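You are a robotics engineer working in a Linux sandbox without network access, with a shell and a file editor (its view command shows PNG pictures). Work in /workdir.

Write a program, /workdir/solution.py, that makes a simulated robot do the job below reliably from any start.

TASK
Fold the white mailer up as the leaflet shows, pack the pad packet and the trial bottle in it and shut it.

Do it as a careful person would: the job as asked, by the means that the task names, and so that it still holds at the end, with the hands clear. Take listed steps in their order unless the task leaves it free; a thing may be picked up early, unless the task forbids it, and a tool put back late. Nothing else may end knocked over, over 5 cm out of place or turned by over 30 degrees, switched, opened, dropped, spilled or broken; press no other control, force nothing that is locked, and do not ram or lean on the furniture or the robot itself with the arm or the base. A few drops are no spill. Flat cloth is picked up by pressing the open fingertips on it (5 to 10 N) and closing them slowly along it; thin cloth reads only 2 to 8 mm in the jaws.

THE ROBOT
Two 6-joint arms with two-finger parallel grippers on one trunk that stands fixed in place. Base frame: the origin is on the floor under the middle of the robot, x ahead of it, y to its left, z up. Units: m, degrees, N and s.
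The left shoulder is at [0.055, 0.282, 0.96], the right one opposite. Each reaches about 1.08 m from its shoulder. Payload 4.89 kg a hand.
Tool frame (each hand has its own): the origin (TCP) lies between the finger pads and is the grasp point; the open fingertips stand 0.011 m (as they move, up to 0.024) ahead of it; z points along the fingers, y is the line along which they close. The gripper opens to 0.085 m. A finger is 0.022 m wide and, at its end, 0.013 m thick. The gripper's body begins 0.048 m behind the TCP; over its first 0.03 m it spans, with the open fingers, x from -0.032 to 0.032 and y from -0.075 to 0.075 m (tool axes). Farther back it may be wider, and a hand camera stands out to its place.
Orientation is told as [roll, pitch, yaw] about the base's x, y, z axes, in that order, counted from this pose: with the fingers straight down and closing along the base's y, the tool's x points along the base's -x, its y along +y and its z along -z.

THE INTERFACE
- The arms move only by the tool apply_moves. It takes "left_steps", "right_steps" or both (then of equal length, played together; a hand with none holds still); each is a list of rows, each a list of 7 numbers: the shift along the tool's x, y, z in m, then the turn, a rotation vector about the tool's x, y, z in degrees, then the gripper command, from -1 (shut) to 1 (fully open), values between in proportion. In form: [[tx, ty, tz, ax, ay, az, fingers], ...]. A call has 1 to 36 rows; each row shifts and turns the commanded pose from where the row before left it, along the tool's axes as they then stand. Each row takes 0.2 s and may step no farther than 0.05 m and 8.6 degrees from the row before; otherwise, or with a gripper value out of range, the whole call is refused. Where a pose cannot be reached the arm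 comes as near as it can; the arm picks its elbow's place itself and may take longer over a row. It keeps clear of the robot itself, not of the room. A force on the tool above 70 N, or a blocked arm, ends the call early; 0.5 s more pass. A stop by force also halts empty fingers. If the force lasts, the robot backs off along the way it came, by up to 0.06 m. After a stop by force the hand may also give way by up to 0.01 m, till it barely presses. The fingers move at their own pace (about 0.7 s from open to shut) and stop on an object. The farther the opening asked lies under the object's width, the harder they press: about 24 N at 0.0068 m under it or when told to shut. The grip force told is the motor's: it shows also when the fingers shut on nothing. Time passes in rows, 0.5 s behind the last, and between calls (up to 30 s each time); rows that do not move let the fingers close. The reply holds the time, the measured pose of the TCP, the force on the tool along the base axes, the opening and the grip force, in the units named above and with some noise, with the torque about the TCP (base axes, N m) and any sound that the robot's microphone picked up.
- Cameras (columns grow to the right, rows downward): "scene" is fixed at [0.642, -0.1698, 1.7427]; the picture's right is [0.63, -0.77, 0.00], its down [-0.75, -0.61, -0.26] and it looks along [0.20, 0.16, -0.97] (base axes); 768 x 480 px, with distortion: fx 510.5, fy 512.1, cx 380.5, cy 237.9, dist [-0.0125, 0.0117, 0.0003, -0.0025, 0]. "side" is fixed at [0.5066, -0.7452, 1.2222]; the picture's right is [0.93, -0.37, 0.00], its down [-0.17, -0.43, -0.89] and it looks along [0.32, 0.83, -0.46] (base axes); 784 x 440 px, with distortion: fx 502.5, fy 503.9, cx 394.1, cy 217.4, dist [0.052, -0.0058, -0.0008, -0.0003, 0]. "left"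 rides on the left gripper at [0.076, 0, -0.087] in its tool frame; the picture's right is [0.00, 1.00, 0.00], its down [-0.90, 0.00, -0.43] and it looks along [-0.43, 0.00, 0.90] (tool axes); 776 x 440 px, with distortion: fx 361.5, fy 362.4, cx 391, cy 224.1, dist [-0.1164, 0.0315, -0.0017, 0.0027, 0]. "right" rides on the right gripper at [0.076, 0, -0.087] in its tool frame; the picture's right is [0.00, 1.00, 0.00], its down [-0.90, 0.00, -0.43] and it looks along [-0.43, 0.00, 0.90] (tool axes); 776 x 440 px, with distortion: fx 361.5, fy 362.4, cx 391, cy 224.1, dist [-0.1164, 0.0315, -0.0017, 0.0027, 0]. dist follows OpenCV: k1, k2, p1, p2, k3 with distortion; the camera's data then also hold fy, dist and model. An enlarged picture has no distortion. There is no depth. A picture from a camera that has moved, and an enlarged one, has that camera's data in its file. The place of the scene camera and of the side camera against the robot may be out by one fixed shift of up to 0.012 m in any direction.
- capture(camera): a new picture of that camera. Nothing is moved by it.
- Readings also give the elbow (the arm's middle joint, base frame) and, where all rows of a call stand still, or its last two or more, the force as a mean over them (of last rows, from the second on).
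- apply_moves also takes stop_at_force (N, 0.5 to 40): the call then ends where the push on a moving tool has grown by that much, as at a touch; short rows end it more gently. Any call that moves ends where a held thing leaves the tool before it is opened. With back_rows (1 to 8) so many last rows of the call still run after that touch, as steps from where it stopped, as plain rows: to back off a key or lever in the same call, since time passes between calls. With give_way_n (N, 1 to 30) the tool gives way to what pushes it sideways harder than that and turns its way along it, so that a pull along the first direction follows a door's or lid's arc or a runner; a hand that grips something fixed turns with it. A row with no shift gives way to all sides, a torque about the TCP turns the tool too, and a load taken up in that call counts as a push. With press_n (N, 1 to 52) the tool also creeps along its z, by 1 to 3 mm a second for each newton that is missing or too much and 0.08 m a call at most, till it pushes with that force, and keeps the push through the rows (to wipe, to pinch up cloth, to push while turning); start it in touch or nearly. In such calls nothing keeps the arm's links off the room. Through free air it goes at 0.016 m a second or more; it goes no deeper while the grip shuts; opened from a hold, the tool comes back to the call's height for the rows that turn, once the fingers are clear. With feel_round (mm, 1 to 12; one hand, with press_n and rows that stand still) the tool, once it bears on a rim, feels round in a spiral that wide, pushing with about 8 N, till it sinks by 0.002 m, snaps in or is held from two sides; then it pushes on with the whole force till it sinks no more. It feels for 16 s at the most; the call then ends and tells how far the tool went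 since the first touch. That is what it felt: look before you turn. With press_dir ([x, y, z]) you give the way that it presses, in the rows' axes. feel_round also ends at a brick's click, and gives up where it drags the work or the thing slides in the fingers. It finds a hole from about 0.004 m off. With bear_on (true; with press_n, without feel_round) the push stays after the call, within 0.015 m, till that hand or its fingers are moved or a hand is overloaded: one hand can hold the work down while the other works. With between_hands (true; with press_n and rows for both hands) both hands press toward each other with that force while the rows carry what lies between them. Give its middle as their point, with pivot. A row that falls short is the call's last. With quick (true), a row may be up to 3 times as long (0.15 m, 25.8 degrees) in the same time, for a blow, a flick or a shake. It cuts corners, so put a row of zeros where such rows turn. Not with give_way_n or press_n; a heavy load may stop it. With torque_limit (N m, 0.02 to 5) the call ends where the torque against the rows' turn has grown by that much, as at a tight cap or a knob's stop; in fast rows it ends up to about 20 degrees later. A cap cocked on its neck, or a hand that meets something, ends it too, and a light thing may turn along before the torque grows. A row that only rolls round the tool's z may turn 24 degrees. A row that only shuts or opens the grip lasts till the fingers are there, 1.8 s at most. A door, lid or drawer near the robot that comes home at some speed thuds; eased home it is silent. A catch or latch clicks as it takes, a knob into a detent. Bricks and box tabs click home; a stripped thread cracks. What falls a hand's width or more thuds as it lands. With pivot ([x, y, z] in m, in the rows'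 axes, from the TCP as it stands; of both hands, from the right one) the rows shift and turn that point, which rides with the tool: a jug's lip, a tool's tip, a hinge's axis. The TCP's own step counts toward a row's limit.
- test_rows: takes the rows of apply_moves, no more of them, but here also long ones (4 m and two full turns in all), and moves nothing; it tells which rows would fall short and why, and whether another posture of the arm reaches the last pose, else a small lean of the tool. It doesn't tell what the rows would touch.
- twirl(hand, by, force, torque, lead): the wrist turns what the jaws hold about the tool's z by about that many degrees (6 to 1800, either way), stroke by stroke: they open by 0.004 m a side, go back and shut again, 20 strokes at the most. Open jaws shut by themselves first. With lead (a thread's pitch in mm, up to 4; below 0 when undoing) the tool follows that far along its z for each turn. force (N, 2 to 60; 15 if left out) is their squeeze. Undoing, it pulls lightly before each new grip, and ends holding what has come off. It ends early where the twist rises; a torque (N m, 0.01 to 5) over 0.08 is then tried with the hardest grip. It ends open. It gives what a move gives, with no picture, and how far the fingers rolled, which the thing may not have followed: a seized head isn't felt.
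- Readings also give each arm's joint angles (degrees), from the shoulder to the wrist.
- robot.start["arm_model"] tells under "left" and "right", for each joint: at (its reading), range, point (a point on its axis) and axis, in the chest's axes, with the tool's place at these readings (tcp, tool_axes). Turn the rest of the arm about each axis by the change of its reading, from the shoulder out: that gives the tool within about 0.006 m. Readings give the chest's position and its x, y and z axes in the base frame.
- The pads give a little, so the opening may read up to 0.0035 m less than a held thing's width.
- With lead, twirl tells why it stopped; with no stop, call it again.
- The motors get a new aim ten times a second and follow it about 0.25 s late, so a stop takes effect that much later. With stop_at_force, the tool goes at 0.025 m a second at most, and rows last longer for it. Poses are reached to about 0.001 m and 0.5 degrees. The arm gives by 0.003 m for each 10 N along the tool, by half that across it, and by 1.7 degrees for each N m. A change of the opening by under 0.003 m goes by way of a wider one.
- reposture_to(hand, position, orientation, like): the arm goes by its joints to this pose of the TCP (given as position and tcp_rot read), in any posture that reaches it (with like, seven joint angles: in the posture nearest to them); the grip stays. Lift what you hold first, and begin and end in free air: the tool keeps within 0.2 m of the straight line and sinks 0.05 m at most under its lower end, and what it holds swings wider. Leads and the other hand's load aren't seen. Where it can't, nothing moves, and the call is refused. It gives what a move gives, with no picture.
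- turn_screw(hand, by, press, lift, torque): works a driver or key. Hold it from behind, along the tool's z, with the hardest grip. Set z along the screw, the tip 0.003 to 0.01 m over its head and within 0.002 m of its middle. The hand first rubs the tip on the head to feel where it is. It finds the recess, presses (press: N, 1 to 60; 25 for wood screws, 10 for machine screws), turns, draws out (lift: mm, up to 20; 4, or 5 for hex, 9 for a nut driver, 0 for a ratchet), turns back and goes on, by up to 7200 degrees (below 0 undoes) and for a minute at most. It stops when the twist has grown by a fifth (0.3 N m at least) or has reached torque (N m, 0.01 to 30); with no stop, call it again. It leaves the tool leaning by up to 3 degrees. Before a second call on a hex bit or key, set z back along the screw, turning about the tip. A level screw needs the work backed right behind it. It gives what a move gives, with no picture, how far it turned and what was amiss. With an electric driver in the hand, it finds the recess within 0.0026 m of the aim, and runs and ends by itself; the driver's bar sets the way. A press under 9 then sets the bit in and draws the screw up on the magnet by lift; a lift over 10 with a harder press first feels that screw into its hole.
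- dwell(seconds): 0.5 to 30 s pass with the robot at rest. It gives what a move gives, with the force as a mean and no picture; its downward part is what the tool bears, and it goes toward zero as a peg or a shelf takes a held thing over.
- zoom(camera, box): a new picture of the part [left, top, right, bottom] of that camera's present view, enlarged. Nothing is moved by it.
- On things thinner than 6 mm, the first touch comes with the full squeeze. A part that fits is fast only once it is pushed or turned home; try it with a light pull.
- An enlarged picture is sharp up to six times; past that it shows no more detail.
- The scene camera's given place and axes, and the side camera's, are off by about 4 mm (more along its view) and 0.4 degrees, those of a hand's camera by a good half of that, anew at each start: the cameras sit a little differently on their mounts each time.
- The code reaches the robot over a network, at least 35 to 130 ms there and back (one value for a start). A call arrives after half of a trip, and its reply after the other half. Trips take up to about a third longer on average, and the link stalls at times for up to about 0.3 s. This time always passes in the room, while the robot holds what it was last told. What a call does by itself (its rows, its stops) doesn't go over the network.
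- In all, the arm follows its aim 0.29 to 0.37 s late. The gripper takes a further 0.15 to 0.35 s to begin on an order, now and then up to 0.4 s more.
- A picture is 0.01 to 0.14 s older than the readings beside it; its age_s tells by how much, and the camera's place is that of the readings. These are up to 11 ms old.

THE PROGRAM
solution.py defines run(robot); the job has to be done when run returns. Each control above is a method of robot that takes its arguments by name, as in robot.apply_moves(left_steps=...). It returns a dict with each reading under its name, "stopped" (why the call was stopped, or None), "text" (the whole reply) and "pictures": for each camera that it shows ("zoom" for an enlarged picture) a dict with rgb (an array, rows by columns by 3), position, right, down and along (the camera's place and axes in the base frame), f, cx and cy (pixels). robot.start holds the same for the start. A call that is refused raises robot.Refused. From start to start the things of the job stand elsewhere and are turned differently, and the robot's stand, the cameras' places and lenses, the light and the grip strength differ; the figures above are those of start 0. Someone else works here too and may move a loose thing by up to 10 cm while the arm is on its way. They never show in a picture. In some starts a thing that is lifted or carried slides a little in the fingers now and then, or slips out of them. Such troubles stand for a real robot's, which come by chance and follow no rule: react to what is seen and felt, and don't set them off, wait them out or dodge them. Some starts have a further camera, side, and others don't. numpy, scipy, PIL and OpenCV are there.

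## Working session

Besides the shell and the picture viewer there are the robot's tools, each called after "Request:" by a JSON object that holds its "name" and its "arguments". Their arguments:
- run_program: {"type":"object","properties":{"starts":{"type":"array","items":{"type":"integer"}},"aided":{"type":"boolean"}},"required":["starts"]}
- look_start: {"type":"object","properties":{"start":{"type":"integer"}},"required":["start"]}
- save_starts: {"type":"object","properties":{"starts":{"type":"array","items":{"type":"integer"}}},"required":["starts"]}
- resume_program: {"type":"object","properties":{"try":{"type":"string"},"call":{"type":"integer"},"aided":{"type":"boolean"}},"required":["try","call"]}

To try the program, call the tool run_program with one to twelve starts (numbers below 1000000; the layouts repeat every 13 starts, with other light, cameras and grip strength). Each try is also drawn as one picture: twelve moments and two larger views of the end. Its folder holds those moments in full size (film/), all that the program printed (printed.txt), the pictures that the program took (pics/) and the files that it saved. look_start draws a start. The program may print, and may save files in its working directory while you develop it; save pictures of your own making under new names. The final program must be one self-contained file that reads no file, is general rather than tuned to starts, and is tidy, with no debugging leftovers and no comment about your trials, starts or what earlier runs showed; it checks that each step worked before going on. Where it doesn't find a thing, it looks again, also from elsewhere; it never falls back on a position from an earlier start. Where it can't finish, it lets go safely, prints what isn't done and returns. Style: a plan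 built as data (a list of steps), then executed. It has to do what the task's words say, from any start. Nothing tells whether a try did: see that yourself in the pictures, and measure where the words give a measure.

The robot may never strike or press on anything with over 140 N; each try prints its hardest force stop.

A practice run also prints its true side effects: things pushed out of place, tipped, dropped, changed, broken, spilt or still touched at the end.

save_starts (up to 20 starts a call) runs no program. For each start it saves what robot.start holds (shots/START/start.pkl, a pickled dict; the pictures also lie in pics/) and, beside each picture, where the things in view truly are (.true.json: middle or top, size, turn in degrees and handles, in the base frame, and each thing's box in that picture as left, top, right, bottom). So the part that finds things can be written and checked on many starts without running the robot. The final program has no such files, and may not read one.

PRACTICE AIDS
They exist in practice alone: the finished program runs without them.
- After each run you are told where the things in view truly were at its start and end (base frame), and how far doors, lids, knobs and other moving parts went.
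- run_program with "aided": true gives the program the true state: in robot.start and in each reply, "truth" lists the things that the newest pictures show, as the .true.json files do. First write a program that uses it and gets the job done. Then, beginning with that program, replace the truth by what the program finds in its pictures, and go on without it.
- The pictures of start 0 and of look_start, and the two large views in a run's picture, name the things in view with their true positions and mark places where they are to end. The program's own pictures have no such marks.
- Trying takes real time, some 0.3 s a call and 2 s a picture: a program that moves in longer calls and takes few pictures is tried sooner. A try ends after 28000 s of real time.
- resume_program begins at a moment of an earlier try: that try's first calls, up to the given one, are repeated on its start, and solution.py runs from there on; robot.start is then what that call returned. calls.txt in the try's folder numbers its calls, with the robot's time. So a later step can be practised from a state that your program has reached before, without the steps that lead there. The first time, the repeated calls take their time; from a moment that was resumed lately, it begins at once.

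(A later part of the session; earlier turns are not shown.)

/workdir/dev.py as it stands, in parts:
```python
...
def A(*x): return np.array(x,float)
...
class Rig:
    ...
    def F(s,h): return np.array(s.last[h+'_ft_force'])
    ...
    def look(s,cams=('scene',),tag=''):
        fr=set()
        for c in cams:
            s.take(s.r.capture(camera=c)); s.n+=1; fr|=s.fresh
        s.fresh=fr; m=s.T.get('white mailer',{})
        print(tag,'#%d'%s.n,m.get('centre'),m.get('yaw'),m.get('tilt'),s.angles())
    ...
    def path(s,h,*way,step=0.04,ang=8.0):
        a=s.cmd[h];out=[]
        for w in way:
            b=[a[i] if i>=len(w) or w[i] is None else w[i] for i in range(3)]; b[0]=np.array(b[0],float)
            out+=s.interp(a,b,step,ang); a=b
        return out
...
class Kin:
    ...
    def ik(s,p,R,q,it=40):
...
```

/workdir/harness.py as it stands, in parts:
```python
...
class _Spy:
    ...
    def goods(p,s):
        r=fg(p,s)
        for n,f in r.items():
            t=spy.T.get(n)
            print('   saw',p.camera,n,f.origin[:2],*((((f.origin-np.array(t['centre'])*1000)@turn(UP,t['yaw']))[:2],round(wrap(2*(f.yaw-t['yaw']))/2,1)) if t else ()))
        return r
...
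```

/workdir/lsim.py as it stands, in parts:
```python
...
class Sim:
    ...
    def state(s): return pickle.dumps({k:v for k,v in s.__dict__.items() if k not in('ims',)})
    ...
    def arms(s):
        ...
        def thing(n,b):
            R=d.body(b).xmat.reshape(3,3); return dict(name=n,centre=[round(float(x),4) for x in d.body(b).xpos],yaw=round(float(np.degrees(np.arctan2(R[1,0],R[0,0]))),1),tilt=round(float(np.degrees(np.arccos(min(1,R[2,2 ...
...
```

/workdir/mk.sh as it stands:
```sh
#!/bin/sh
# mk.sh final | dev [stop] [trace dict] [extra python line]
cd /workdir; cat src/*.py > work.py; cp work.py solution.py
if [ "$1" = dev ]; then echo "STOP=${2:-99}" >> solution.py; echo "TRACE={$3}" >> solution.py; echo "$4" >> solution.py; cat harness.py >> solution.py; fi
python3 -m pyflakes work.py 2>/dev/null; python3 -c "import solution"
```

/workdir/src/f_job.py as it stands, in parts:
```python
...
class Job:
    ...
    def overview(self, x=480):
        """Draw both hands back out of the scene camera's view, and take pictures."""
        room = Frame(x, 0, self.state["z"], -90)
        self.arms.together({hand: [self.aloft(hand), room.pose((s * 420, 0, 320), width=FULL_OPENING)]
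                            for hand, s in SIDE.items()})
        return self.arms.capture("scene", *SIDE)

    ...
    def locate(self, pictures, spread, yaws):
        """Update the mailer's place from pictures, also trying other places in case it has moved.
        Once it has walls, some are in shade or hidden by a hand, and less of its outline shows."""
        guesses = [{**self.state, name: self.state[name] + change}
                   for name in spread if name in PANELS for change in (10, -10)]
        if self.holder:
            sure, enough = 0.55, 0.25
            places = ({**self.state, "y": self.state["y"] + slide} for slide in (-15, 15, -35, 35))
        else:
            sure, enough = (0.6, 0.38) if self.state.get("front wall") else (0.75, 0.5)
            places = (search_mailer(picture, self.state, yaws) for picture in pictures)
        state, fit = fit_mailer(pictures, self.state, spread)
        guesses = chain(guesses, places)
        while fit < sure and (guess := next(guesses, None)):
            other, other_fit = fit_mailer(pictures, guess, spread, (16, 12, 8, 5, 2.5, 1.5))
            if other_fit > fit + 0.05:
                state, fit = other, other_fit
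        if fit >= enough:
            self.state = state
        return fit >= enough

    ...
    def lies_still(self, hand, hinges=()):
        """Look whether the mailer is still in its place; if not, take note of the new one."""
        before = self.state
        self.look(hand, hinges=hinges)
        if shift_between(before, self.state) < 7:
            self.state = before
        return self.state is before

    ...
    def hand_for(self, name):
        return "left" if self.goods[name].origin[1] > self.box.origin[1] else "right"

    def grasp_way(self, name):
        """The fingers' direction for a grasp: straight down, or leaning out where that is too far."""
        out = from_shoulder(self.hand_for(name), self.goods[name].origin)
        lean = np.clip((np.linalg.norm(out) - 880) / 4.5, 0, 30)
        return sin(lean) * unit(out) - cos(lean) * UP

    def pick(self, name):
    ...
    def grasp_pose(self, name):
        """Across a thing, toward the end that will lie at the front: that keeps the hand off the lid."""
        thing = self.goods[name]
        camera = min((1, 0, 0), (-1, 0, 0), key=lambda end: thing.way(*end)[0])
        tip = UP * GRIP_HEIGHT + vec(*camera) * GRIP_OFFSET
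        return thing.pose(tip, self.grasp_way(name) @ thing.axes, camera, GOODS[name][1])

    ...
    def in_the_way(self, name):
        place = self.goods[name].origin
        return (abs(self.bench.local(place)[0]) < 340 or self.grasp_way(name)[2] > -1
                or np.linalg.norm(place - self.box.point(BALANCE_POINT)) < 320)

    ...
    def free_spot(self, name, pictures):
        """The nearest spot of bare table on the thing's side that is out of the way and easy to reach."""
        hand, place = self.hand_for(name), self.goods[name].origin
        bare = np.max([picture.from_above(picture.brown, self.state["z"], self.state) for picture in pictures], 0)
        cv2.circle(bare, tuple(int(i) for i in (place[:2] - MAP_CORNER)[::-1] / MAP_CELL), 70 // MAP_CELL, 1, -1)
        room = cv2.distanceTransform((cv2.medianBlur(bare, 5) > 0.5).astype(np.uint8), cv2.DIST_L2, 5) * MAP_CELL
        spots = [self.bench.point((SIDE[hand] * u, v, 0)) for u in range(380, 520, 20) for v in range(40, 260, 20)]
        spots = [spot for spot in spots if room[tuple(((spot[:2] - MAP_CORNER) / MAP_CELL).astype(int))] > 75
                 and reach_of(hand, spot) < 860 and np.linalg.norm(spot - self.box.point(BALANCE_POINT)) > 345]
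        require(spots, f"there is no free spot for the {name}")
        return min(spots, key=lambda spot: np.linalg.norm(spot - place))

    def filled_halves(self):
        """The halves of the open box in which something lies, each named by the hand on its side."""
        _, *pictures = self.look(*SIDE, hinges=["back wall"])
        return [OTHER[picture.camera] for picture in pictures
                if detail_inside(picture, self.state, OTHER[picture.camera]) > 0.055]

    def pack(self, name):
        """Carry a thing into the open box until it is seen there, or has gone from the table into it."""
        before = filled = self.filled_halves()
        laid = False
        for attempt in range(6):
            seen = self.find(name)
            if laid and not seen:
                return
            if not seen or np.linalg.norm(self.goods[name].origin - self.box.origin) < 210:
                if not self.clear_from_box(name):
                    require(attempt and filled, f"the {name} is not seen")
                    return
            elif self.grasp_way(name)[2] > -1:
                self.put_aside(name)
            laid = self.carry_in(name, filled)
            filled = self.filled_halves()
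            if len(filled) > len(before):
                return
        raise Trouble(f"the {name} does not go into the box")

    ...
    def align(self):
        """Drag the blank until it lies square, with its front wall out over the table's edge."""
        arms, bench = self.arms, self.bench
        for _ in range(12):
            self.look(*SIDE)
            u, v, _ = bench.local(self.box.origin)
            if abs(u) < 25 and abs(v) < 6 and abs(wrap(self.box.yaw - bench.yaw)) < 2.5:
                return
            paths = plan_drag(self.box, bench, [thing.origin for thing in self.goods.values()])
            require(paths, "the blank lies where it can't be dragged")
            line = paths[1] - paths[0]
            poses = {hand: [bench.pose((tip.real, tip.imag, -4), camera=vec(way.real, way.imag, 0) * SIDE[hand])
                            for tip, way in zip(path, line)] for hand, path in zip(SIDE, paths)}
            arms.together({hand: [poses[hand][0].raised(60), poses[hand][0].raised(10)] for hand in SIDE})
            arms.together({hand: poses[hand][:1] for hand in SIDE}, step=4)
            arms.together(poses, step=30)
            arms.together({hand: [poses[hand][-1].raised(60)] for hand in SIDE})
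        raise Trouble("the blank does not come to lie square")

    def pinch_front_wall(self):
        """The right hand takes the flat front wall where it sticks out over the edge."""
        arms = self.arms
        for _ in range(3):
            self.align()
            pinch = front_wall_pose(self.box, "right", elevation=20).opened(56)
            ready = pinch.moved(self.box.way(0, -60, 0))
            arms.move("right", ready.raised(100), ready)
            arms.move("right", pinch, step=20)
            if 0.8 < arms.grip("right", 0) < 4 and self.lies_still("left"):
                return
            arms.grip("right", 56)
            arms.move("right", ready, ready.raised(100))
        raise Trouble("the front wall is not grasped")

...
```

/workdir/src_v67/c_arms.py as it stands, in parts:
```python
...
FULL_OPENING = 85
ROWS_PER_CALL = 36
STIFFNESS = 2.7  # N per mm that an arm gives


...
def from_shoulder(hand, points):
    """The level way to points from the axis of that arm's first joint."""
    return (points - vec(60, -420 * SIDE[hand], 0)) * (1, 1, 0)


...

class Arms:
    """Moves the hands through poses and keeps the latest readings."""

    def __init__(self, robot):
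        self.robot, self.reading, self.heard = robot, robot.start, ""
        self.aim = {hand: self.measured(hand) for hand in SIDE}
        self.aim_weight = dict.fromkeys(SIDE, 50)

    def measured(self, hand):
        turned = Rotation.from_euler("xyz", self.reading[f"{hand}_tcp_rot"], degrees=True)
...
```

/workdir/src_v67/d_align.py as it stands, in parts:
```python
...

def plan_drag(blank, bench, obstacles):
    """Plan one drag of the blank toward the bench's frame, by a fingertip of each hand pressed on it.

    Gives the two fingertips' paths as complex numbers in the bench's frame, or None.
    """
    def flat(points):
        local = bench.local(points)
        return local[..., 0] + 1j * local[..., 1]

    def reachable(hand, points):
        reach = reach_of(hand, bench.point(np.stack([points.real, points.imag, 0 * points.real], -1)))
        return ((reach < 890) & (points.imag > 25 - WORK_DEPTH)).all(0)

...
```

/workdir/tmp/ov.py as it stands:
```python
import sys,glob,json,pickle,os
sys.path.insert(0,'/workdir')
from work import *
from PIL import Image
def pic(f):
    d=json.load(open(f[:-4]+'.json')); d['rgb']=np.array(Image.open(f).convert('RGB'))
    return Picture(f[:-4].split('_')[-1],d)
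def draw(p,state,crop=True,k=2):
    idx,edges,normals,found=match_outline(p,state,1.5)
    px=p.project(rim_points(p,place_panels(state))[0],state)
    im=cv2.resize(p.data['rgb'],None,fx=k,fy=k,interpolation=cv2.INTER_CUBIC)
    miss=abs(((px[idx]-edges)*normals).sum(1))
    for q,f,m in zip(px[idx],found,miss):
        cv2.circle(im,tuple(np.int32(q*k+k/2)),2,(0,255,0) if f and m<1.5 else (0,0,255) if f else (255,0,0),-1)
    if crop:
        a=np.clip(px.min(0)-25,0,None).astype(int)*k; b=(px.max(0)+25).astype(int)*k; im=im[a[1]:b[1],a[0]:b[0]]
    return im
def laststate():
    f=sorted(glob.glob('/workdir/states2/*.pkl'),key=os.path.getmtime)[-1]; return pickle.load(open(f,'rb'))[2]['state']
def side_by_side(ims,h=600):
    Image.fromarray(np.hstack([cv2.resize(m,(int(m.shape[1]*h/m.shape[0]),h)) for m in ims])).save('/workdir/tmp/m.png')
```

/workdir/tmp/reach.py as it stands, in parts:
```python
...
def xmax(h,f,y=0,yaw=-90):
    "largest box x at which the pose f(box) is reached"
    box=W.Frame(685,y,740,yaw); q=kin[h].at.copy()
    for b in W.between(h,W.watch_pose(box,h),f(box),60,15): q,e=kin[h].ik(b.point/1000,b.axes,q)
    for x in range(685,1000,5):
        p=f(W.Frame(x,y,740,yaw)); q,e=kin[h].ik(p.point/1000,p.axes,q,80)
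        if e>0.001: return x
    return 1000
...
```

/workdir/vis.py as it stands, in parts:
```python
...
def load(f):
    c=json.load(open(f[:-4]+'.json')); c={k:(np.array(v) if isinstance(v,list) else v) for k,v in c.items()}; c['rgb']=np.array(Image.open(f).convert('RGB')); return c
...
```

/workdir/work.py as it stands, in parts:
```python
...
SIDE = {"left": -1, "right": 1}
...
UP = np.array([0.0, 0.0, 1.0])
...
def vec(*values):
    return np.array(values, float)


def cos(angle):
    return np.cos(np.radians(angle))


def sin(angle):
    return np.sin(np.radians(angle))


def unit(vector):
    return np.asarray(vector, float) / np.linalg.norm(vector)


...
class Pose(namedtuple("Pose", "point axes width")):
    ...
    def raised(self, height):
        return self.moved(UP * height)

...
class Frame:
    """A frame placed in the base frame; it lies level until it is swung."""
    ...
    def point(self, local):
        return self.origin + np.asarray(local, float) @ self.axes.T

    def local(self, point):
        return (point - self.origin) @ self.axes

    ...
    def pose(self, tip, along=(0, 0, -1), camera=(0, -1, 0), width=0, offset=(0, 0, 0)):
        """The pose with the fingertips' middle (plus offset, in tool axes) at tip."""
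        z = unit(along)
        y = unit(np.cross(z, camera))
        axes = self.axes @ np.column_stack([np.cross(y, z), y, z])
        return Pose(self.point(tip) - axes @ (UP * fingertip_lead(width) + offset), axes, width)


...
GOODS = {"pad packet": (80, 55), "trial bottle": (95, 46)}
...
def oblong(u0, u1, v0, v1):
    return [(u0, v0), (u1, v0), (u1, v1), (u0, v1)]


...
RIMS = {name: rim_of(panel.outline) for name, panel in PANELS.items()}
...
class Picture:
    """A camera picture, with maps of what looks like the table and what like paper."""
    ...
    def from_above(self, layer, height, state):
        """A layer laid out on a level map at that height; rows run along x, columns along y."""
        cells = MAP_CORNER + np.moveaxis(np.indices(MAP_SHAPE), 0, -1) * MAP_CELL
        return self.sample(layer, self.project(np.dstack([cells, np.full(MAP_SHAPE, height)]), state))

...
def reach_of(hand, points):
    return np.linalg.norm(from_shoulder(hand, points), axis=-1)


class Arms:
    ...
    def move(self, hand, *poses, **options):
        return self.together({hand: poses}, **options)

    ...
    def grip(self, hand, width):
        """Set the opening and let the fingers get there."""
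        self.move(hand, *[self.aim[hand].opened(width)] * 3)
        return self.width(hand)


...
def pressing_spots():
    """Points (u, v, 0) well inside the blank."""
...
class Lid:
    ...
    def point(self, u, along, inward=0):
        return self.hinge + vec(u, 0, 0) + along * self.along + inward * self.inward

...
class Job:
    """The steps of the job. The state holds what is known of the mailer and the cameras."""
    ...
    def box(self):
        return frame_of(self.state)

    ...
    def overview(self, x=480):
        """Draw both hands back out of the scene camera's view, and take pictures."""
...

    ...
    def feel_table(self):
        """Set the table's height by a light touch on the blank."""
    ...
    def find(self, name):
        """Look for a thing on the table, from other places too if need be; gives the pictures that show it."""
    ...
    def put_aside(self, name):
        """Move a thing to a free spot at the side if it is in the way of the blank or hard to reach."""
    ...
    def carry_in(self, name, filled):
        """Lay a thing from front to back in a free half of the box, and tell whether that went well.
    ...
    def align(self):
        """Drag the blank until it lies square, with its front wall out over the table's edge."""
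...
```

View /workdir/tmp/m.png

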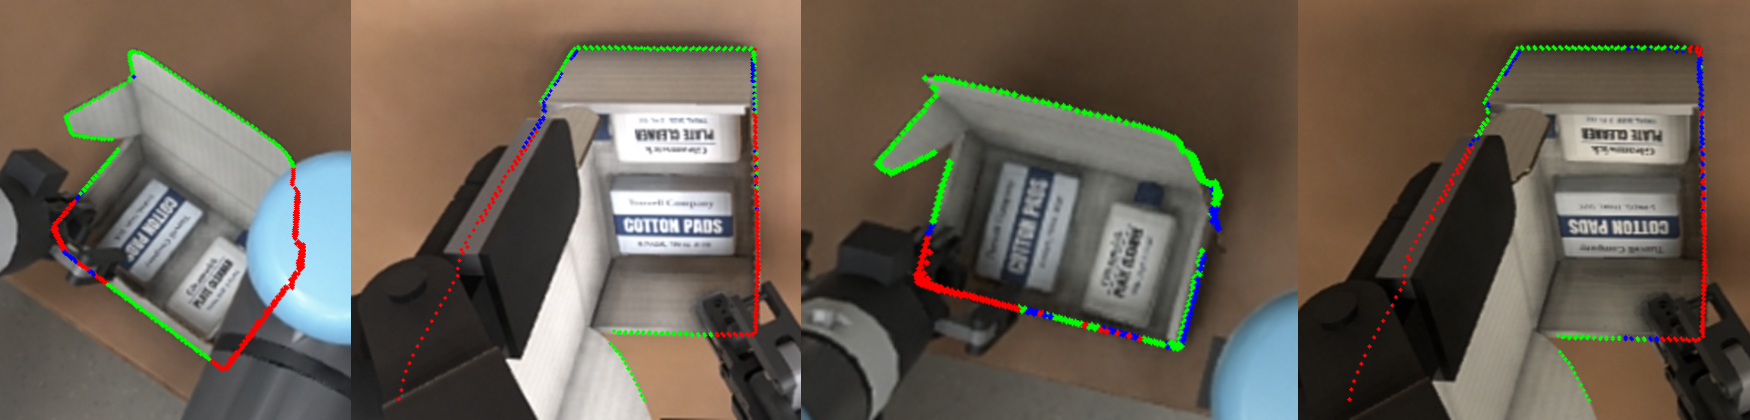

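```bash
cd /workdir && cat > tmp/sub.py <<'EOF'
def sub(f,a,b):
    f='/workdir/src/'+f; s=open(f).read(); assert s.count(a)==1,(f,a,s.count(a)); open(f,'w').write(s.replace(a,b))
EOF
python3 - <<'EOF'
import sys; sys.path.insert(0,'/workdir/tmp')
from sub import sub
sub('f_job.py','(0.6, 0.38) if self','(0.6, 0.28) if self')
sub('f_job.py','> 0.055]','> 0.05]')
sub('f_job.py','''            if 0.8 < arms.grip("right", 0) < 4 and self.lies_still("left"):
                return
''','''            self.state["front wall"] = 20
            if 0.8 < arms.grip("right", 0) < 4 and self.lies_still("left"):
                return
            self.state["front wall"] = 0
''')
EOF
./mk.sh final; cat > tmp/tab.py <<'EOF'
import sys; sys.path.insert(0,'/workdir/tmp')
from ov import *
ims=[]
for s in range(208,221):
    st=pickle.load(open(f'/workdir/shots/{s}/start.pkl','rb')); p=Picture('scene',st['pictures']['scene'])
    im=np.dstack([p.from_above(np.float32(p.data['rgb'][...,i]),740,{}) for i in range(3)]).astype(np.uint8)[::-1,::-1].copy()
    for y in(-600,0,600): c=759-(y+760)//2; cv2.line(im,(c,0),(c,519),(0,255,0),1)
    cv2.putText(im,str(s%13),(5,30),0,1,(255,255,0),2); ims.append(cv2.resize(im,(380,260),interpolation=cv2.INTER_AREA))
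ims+=[ims[0]*0]*3
Image.fromarray(np.vstack([np.hstack(ims[i:i+4]) for i in range(0,16,4)])).save('/workdir/tmp/m.png')
EOF
python3 tmp/tab.py
```

```text
(no output)
```

View /workdir/tmp/m.png

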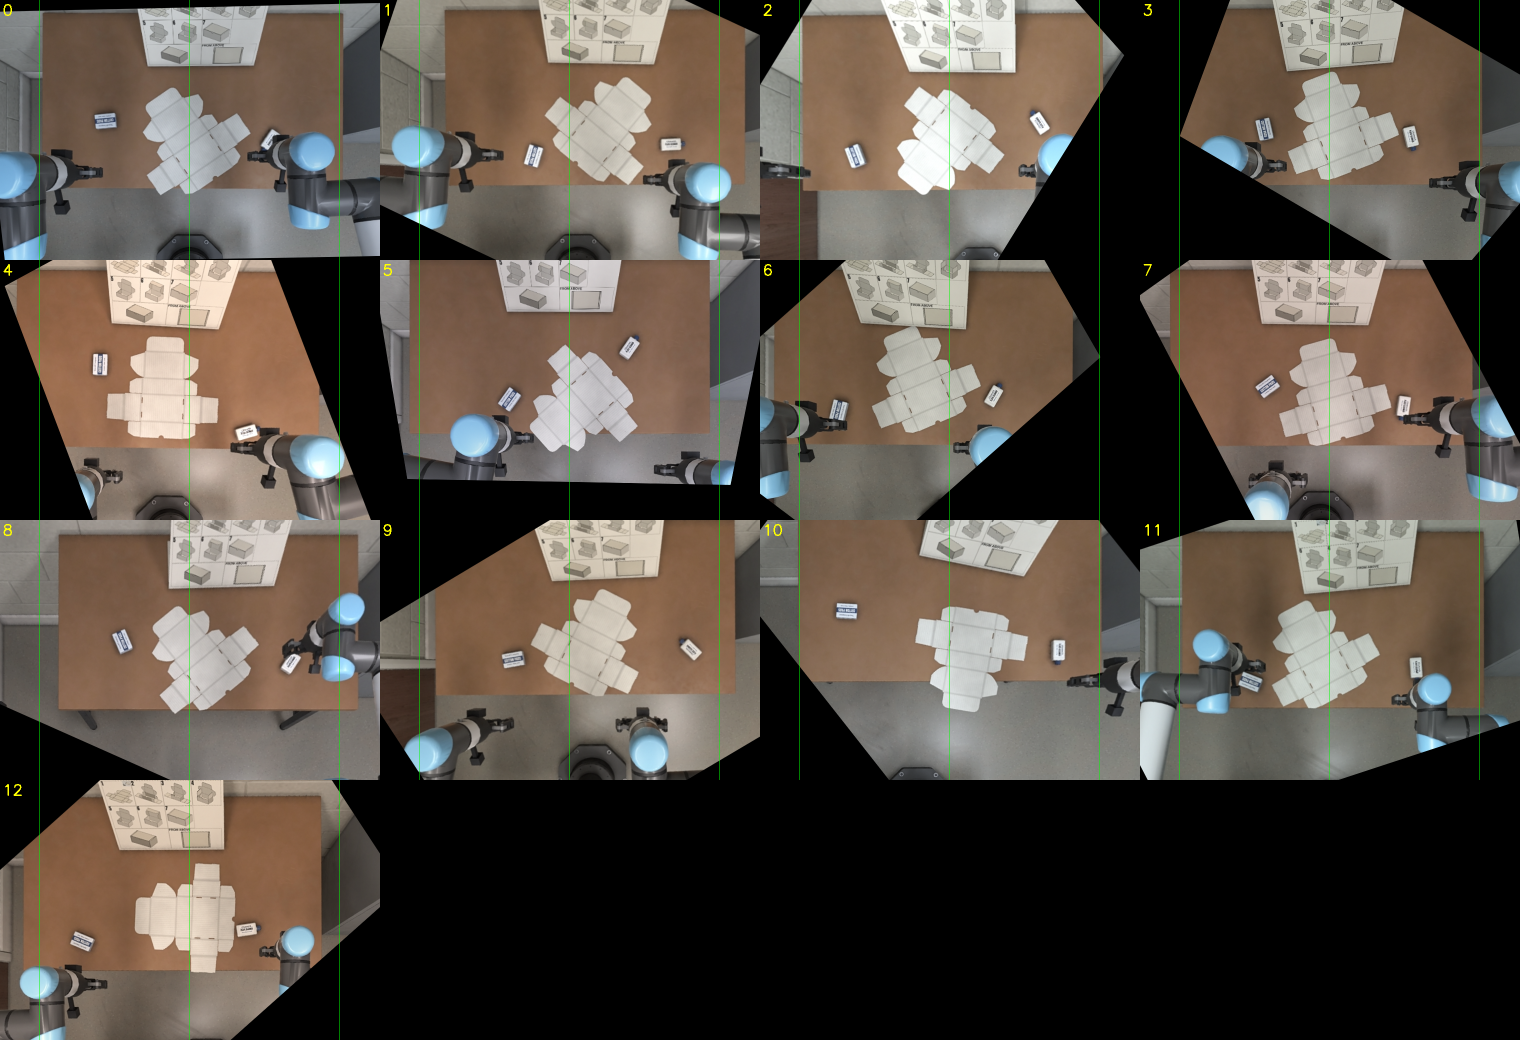

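```bash
cd /workdir && cat > tmp/mc.py <<'EOF'
"Monte Carlo of feel_table, put_aside, align and the picks for packing on random layouts (geometry and reach only)"
import sys; sys.path.insert(0,'/workdir')
import numpy as np, pickle, cv2, work as W, collections
from dev import Kin
from multiprocessing import Pool
st=pickle.load(open('/workdir/shots/0/start.pkl','rb')); kin={h:Kin(st,h) for h in W.SIDE}
RIM=np.concatenate([p for p,_ in W.RIMS.values()])
def rect(f,n): a,b=W.GOODS[n]; return f.point([(u,v,0) for u in np.linspace(-a/2,a/2,9) for v in np.linspace(-b/2,b/2,5)])
def trial(seed):
    r=np.random.default_rng(seed); edge=r.choice([590,590,590,640,690]); yc=r.uniform(-115,115); z=740
    class R: start=st
    job=W.Job(R()); A=job.arms; q={h:np.delete(st[h+'_joint angles'],2) for h in W.SIDE}; cur=['']; bad={}
    job.bench=W.Frame(edge+W.WORK_DEPTH,0,z,-90)
    job.state.update(x=edge+r.uniform(135,240),y=yc+r.uniform(-75,75),z=z,yaw=r.uniform(-180,180)); s0=dict(job.state)
    G={}
    for n,s in zip(W.GOODS,(1,-1)):
        while True:
            f=W.Frame(edge+r.uniform(65,350),yc+s*r.uniform(200,430),z,r.uniform(-180,180))
            if np.linalg.norm(job.box.point(RIM)[:,None]-rect(f,n),axis=2).min()>8: break
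        G[n]=f
    G0={n:f.origin[:2].round() for n,f in G.items()}; held=[None]; ndrag=[0]
    def send(paths,options):
        for h,p in paths.items():
            for b in p:
                q[h],e=kin[h].ik(b.point/1000,b.axes,q[h],60)
                if e>0.001:
                    fr=sys._getframe()
                    while fr and not isinstance(fr.f_locals.get('self'),W.Job): fr=fr.f_back
                    k=(h,fr.f_code.co_name,fr.f_lineno); bad.setdefault(k,(round(e*1000),b.point.round().tolist(),q[h].round().tolist()))
            A.aim[h]=p[-1]
    A.send=send; A.wait=lambda s:None; A.measured=lambda h:A.aim[h]; A.force=lambda h:W.vec(0,0,2.2); A.width=lambda h:2
    class P:
        brown=None
        def from_above(s,*a):
            m=np.zeros(W.MAP_SHAPE,np.float32); c=lambda p:np.int32((p[:,:2]-W.MAP_CORNER)[:,::-1]/2)
            cv2.fillPoly(m,[c(np.array(W.oblong(edge,edge+700,yc-600,yc+600)))],1); cv2.fillPoly(m,[c(np.array(W.oblong(edge+470,edge+700,yc-270,yc+270)))],0)
            for p in W.RIMS.values(): cv2.fillPoly(m,[c(job.box.point(p[0]))],0)
            for n,f in G.items(): cv2.fillPoly(m,[cv2.convexHull(c(rect(f,n)))],0)
            return m
    A.capture=lambda *c:[P() for _ in c]; W.find_goods=lambda p,s:dict(G); job.locate=lambda *a:True; job.holds=lambda *a:True; job.slide_in_hand=lambda *a:0
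    pick=job.pick
    def pk(n): h,g=pick(n); held[0]=(n,g); return h,g
    def release(h,n):
        g=held[0][1]; a=A.aim[h]; Rm=a.axes@g.axes.T; f=G[n]; o=a.point+Rm@(f.origin-g.point)
        G[n]=W.Frame(o[0],o[1],z,f.yaw+np.degrees(np.arctan2(Rm[1,0],Rm[0,0]))); A.move(h,a.raised(110))
    job.pick=pk; job.release=release
    pd=W.plan_drag
    def plan(b,bench,obs):
        p=pd(b,bench,obs)
        if p:
            ndrag[0]+=1; l,rr=p; rot=np.angle((rr-l)[-1]/(rr-l)[0])*0.95; m0,m1=(l+rr)[0]/2,(l+rr)[-1]/2; m1=m0+(m1-m0)*0.96
            o=bench.local(b.origin); o=m1+(o[0]+1j*o[1]-m0)*np.exp(1j*rot); o=bench.point((o.real,o.imag,0))
            job.state.update(x=o[0],y=o[1],yaw=b.yaw+np.degrees(rot))
        return p
    W.plan_drag=plan
    try:
        job.overview(); job.look(*W.SIDE); job.feel_table(); job.state['z']=z
        for n in W.GOODS: job.put_aside(n)
        job.align()
        o=job.bench.point((0,job.standing_depth-64,0)); job.state.update({'x':o[0],'y':o[1],'yaw':-90,'front wall':90,'back wall':88})
        for n in W.GOODS: job.find(n); job.carry_in(n,[]); job.look(*W.SIDE)
        res=''
    except W.Trouble as t: res=str(t)
    W.plan_drag=pd
    return seed,res,bad,ndrag[0],(int(edge),round(yc),round(s0['x']),round(s0['y']),round(s0['yaw']),[v.tolist() for v in G0.values()])
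if __name__=='__main__':
    with Pool(2) as p: A=p.map(trial,range(int(sys.argv[1]),int(sys.argv[2])))
    print('drags',collections.Counter(a[3] for a in A)); F=[a for a in A if a[1] or a[2]]; print(len(F),'of',len(A),collections.Counter((a[1],*list(a[2])[:1]) for a in F))
    for a in F[:int(sys.argv[3])]: print(a[0],a[1],list(a[2].items())[:1],a[3],a[4])
EOF
time python3 tmp/mc.py 0 300 24
```

```text
drags Counter({2: 145, 3: 85, 1: 58, 0: 11, 4: 1})
11 of 300 Counter({('there is no free spot for the trial bottle',): 5, ('there is no free spot for the pad packet',): 4, ("the blank lies where it can't be dragged",): 2})
1 there is no free spot for the pad packet [] 0 (590, 104, 740, 171, -68, [[776.0, 494.0], [812.0, -103.0]])
25 there is no free spot for the trial bottle [] 0 (590, -115, 748, -135, -179, [[710.0, 313.0], [916.0, -396.0]])
78 there is no free spot for the pad packet [] 0 (640, 95, 829, 146, -46, [[871.0, 450.0], [776.0, -269.0]])
79 there is no free spot for the trial bottle [] 0 (590, -99, 822, -168, -149, [[691.0, 211.0], [684.0, -441.0]])
82 there is no free spot for the pad packet [] 0 (640, 82, 798, 154, -33, [[807.0, 480.0], [735.0, -232.0]])
92 there is no free spot for the trial bottle [] 0 (590, -98, 762, -123, -166, [[899.0, 110.0], [663.0, -413.0]])
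116 there is no free spot for the pad packet [] 0 (590, 87, 826, 154, 3, [[706.0, 506.0], [662.0, -177.0]])
197 the blank lies where it can't be dragged [] 0 (690, 66, 909, 76, -64, [[1007.0, 492.0], [757.0, -164.0]])
235 there is no free spot for the trial bottle [] 0 (640, -99, 782, -159, 142, [[805.0, 294.0], [882.0, -476.0]])
243 the blank lies where it can't be dragged [] 0 (690, 87, 912, 151, -76, [[965.0, 451.0], [1020.0, -272.0]])
289 there is no free spot for the trial bottle [] 0 (640, -93, 806, -138, 142, [[841.0, 140.0], [744.0, -484.0]])
real	0m55.642s
user	1m47.255s
sys	0m1.217s
```

```bash
cd /workdir && cat > tmp/dbg.py <<'EOF'
import sys; sys.path.insert(0,'/workdir')
import numpy as np, work as W
for e,x,y,yaw in((690,909,76,-64),(690,912,151,-76)):
    b=W.Frame(x,y,740,yaw); sp=b.point(W.pressing_spots())
    for h in W.SIDE:
        r=W.reach_of(h,sp); print(h,np.sort(r)[:6].round(),W.pressing_spots()[np.argsort(r)[:3],:2].tolist())
EOF
python3 tmp/dbg.py; cat > tmp/dbg2.py <<'EOF'
from reach import *
for y in(-100,0,100):
  for cam in((1,0,0),(1,1,0),(1,-1,0)):
    for lean in(0,):
        for h in(0,60):
            x=xmax('right',lambda b:b.pose((0,0,h),camera=cam),y); print(y,cam,h,x,round(np.hypot(x-60,y+420)),end=' | ')
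  print()
EOF
cd tmp; python3 dbg2.py
```

```text
left [788. 791. 805. 807. 807. 810.] [[-100, -80], [-175, -5], [-100, -55]]
right [901. 901. 901. 902. 906. 909.] [[75, -80], [50, -80], [100, -80]]
left [774. 786. 796. 799. 808. 811.] [[-100, -80], [-75, -80], [-100, -55]]
right [919. 926. 934. 942. 943. 950.] [[100, -80], [75, -80], [50, -80]]
-100 (1, 0, 0) 0 930 927 | -100 (1, 0, 0) 60 925 922 | -100 (1, 1, 0) 0 930 927 | -100 (1, 1, 0) 60 925 922 | -100 (1, -1, 0) 0 930 927 | -100 (1, -1, 0) 60 925 922 | 
0 (1, 0, 0) 0 885 926 | 0 (1, 0, 0) 60 880 921 | 0 (1, 1, 0) 0 885 926 | 0 (1, 1, 0) 60 880 921 | 0 (1, -1, 0) 0 885 926 | 0 (1, -1, 0) 60 880 921 | 
100 (1, 0, 0) 0 830 929 | 100 (1, 0, 0) 60 820 921 | 100 (1, 1, 0) 0 830 929 | 100 (1, 1, 0) 60 820 921 | 100 (1, -1, 0) 0 830 929 | 100 (1, -1, 0) 60 820 921 | 
```

```bash
cd /workdir && python3 - <<'EOF'
import sys; sys.path.insert(0,'/workdir/tmp')
from sub import sub
sub('f_job.py','for u in range(380, 520, 20) for v in range(40, 260, 20)]','for u in range(380, 660, 20) for v in range(20, 260, 20)]')
sub('c_arms.py','''class Arms:
''','''def way_down(hand, point):
    """The fingers' direction at a point on the table: straight down, or leaning out where that is too far."""
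    lean = np.clip((reach_of(hand, point) - UPRIGHT_REACH) / 4.5, 0, 30)
    return sin(lean) * unit(from_shoulder(hand, point)) - cos(lean) * UP


class Arms:
''')
sub('c_arms.py','ROWS_PER_CALL = 36\n','ROWS_PER_CALL = 36\nUPRIGHT_REACH = 885\n')
sub('f_job.py','''    def grasp_way(self, name):
        """The fingers' direction for a grasp: straight down, or leaning out where that is too far."""
        out = from_shoulder(self.hand_for(name), self.goods[name].origin)
        lean = np.clip((np.linalg.norm(out) - 880) / 4.5, 0, 30)
        return sin(lean) * unit(out) - cos(lean) * UP
''','''    def is_far(self, name):
        return reach_of(self.hand_for(name), self.goods[name].origin) > UPRIGHT_REACH
''')
sub('f_job.py','self.grasp_way(name) @ thing.axes','way_down(self.hand_for(name), thing.origin) @ thing.axes')
sub('f_job.py','< 340 or self.grasp_way(name)[2] > -1','< 340 or self.is_far(name)')
sub('f_job.py','elif self.grasp_way(name)[2] > -1:','elif self.is_far(name):')
sub('d_align.py','def plan_drag(blank, bench, obstacles):','def plan_drag(blank, bench, obstacles, farthest):')
sub('d_align.py','(reach < 890)','(reach < farthest)')
sub('f_job.py','''        arms, bench = self.arms, self.bench
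        for _ in range(12):
''','''        arms, bench = self.arms, self.bench
        obstacles = [thing.origin for thing in self.goods.values()]

        def finger(hand, tip, line):
            tip = tip.real, tip.imag, -4
            camera = vec(line.real, line.imag, 0) * SIDE[hand]
            return bench.pose(tip, way_down(hand, bench.point(tip)) @ bench.axes, camera)

        for _ in range(12):
''')
sub('f_job.py','''            paths = plan_drag(self.box, bench, [thing.origin for thing in self.goods.values()])
''','''            paths = (plan_drag(self.box, bench, obstacles, UPRIGHT_REACH)
                     or plan_drag(self.box, bench, obstacles, UPRIGHT_REACH + 70))
''')
sub('f_job.py','''            line = paths[1] - paths[0]
            poses = {hand: [bench.pose((tip.real, tip.imag, -4), camera=vec(way.real, way.imag, 0) * SIDE[hand])
                            for tip, way in zip(path, line)] for hand, path in zip(SIDE, paths)}
''','''            poses = {hand: [finger(hand, tip, line) for tip, line in zip(path, paths[1] - paths[0])]
                     for hand, path in zip(SIDE, paths)}
''')
EOF
./mk.sh final; sed -i 's/def plan(b,bench,obs):/def plan(b,bench,obs,far):/; s/p=pd(b,bench,obs)/p=pd(b,bench,obs,far)/' tmp/mc.py; time python3 tmp/mc.py 0 1500 24
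```

```text
drags Counter({2: 765, 3: 459, 1: 270, 4: 6})
0 of 1500 Counter()
real	4m53.403s
user	9m29.899s
sys	0m6.957s
```

```bash
cd /workdir; ls; cat mk.sh; wc -l solution.py src/*.py
```

```text
__pycache__
dev.py
ex.py
exp.py
fits
harness.py
lg.sh
lsim.py
mk.sh
mont.py
pics
runs
shots
solution.py
solution_v62.py
solution_v67.py
src
src_v56
src_v59
src_v61
src_v67
start0
states
states2
steps.py
sum.py
t1.py
t2.py
t3.py
tmp
vis.py
work.py
#!/bin/sh
# mk.sh final | dev [stop] [trace dict] [extra python line]
cd /workdir; cat src/*.py > work.py; cp work.py solution.py
if [ "$1" = dev ]; then echo "STOP=${2:-99}" >> solution.py; echo "TRACE={$3}" >> solution.py; echo "$4" >> solution.py; cat harness.py >> solution.py; fi
python3 -m pyflakes work.py 2>/dev/null; python3 -c "import solution"
  1554 solution.py
   199 src/a_base.py
   239 src/b_vision.py
   135 src/c_arms.py
    52 src/d_align.py
   128 src/e_poses.py
   751 src/f_job.py
    50 src/g_plan.py
  3108 total
```

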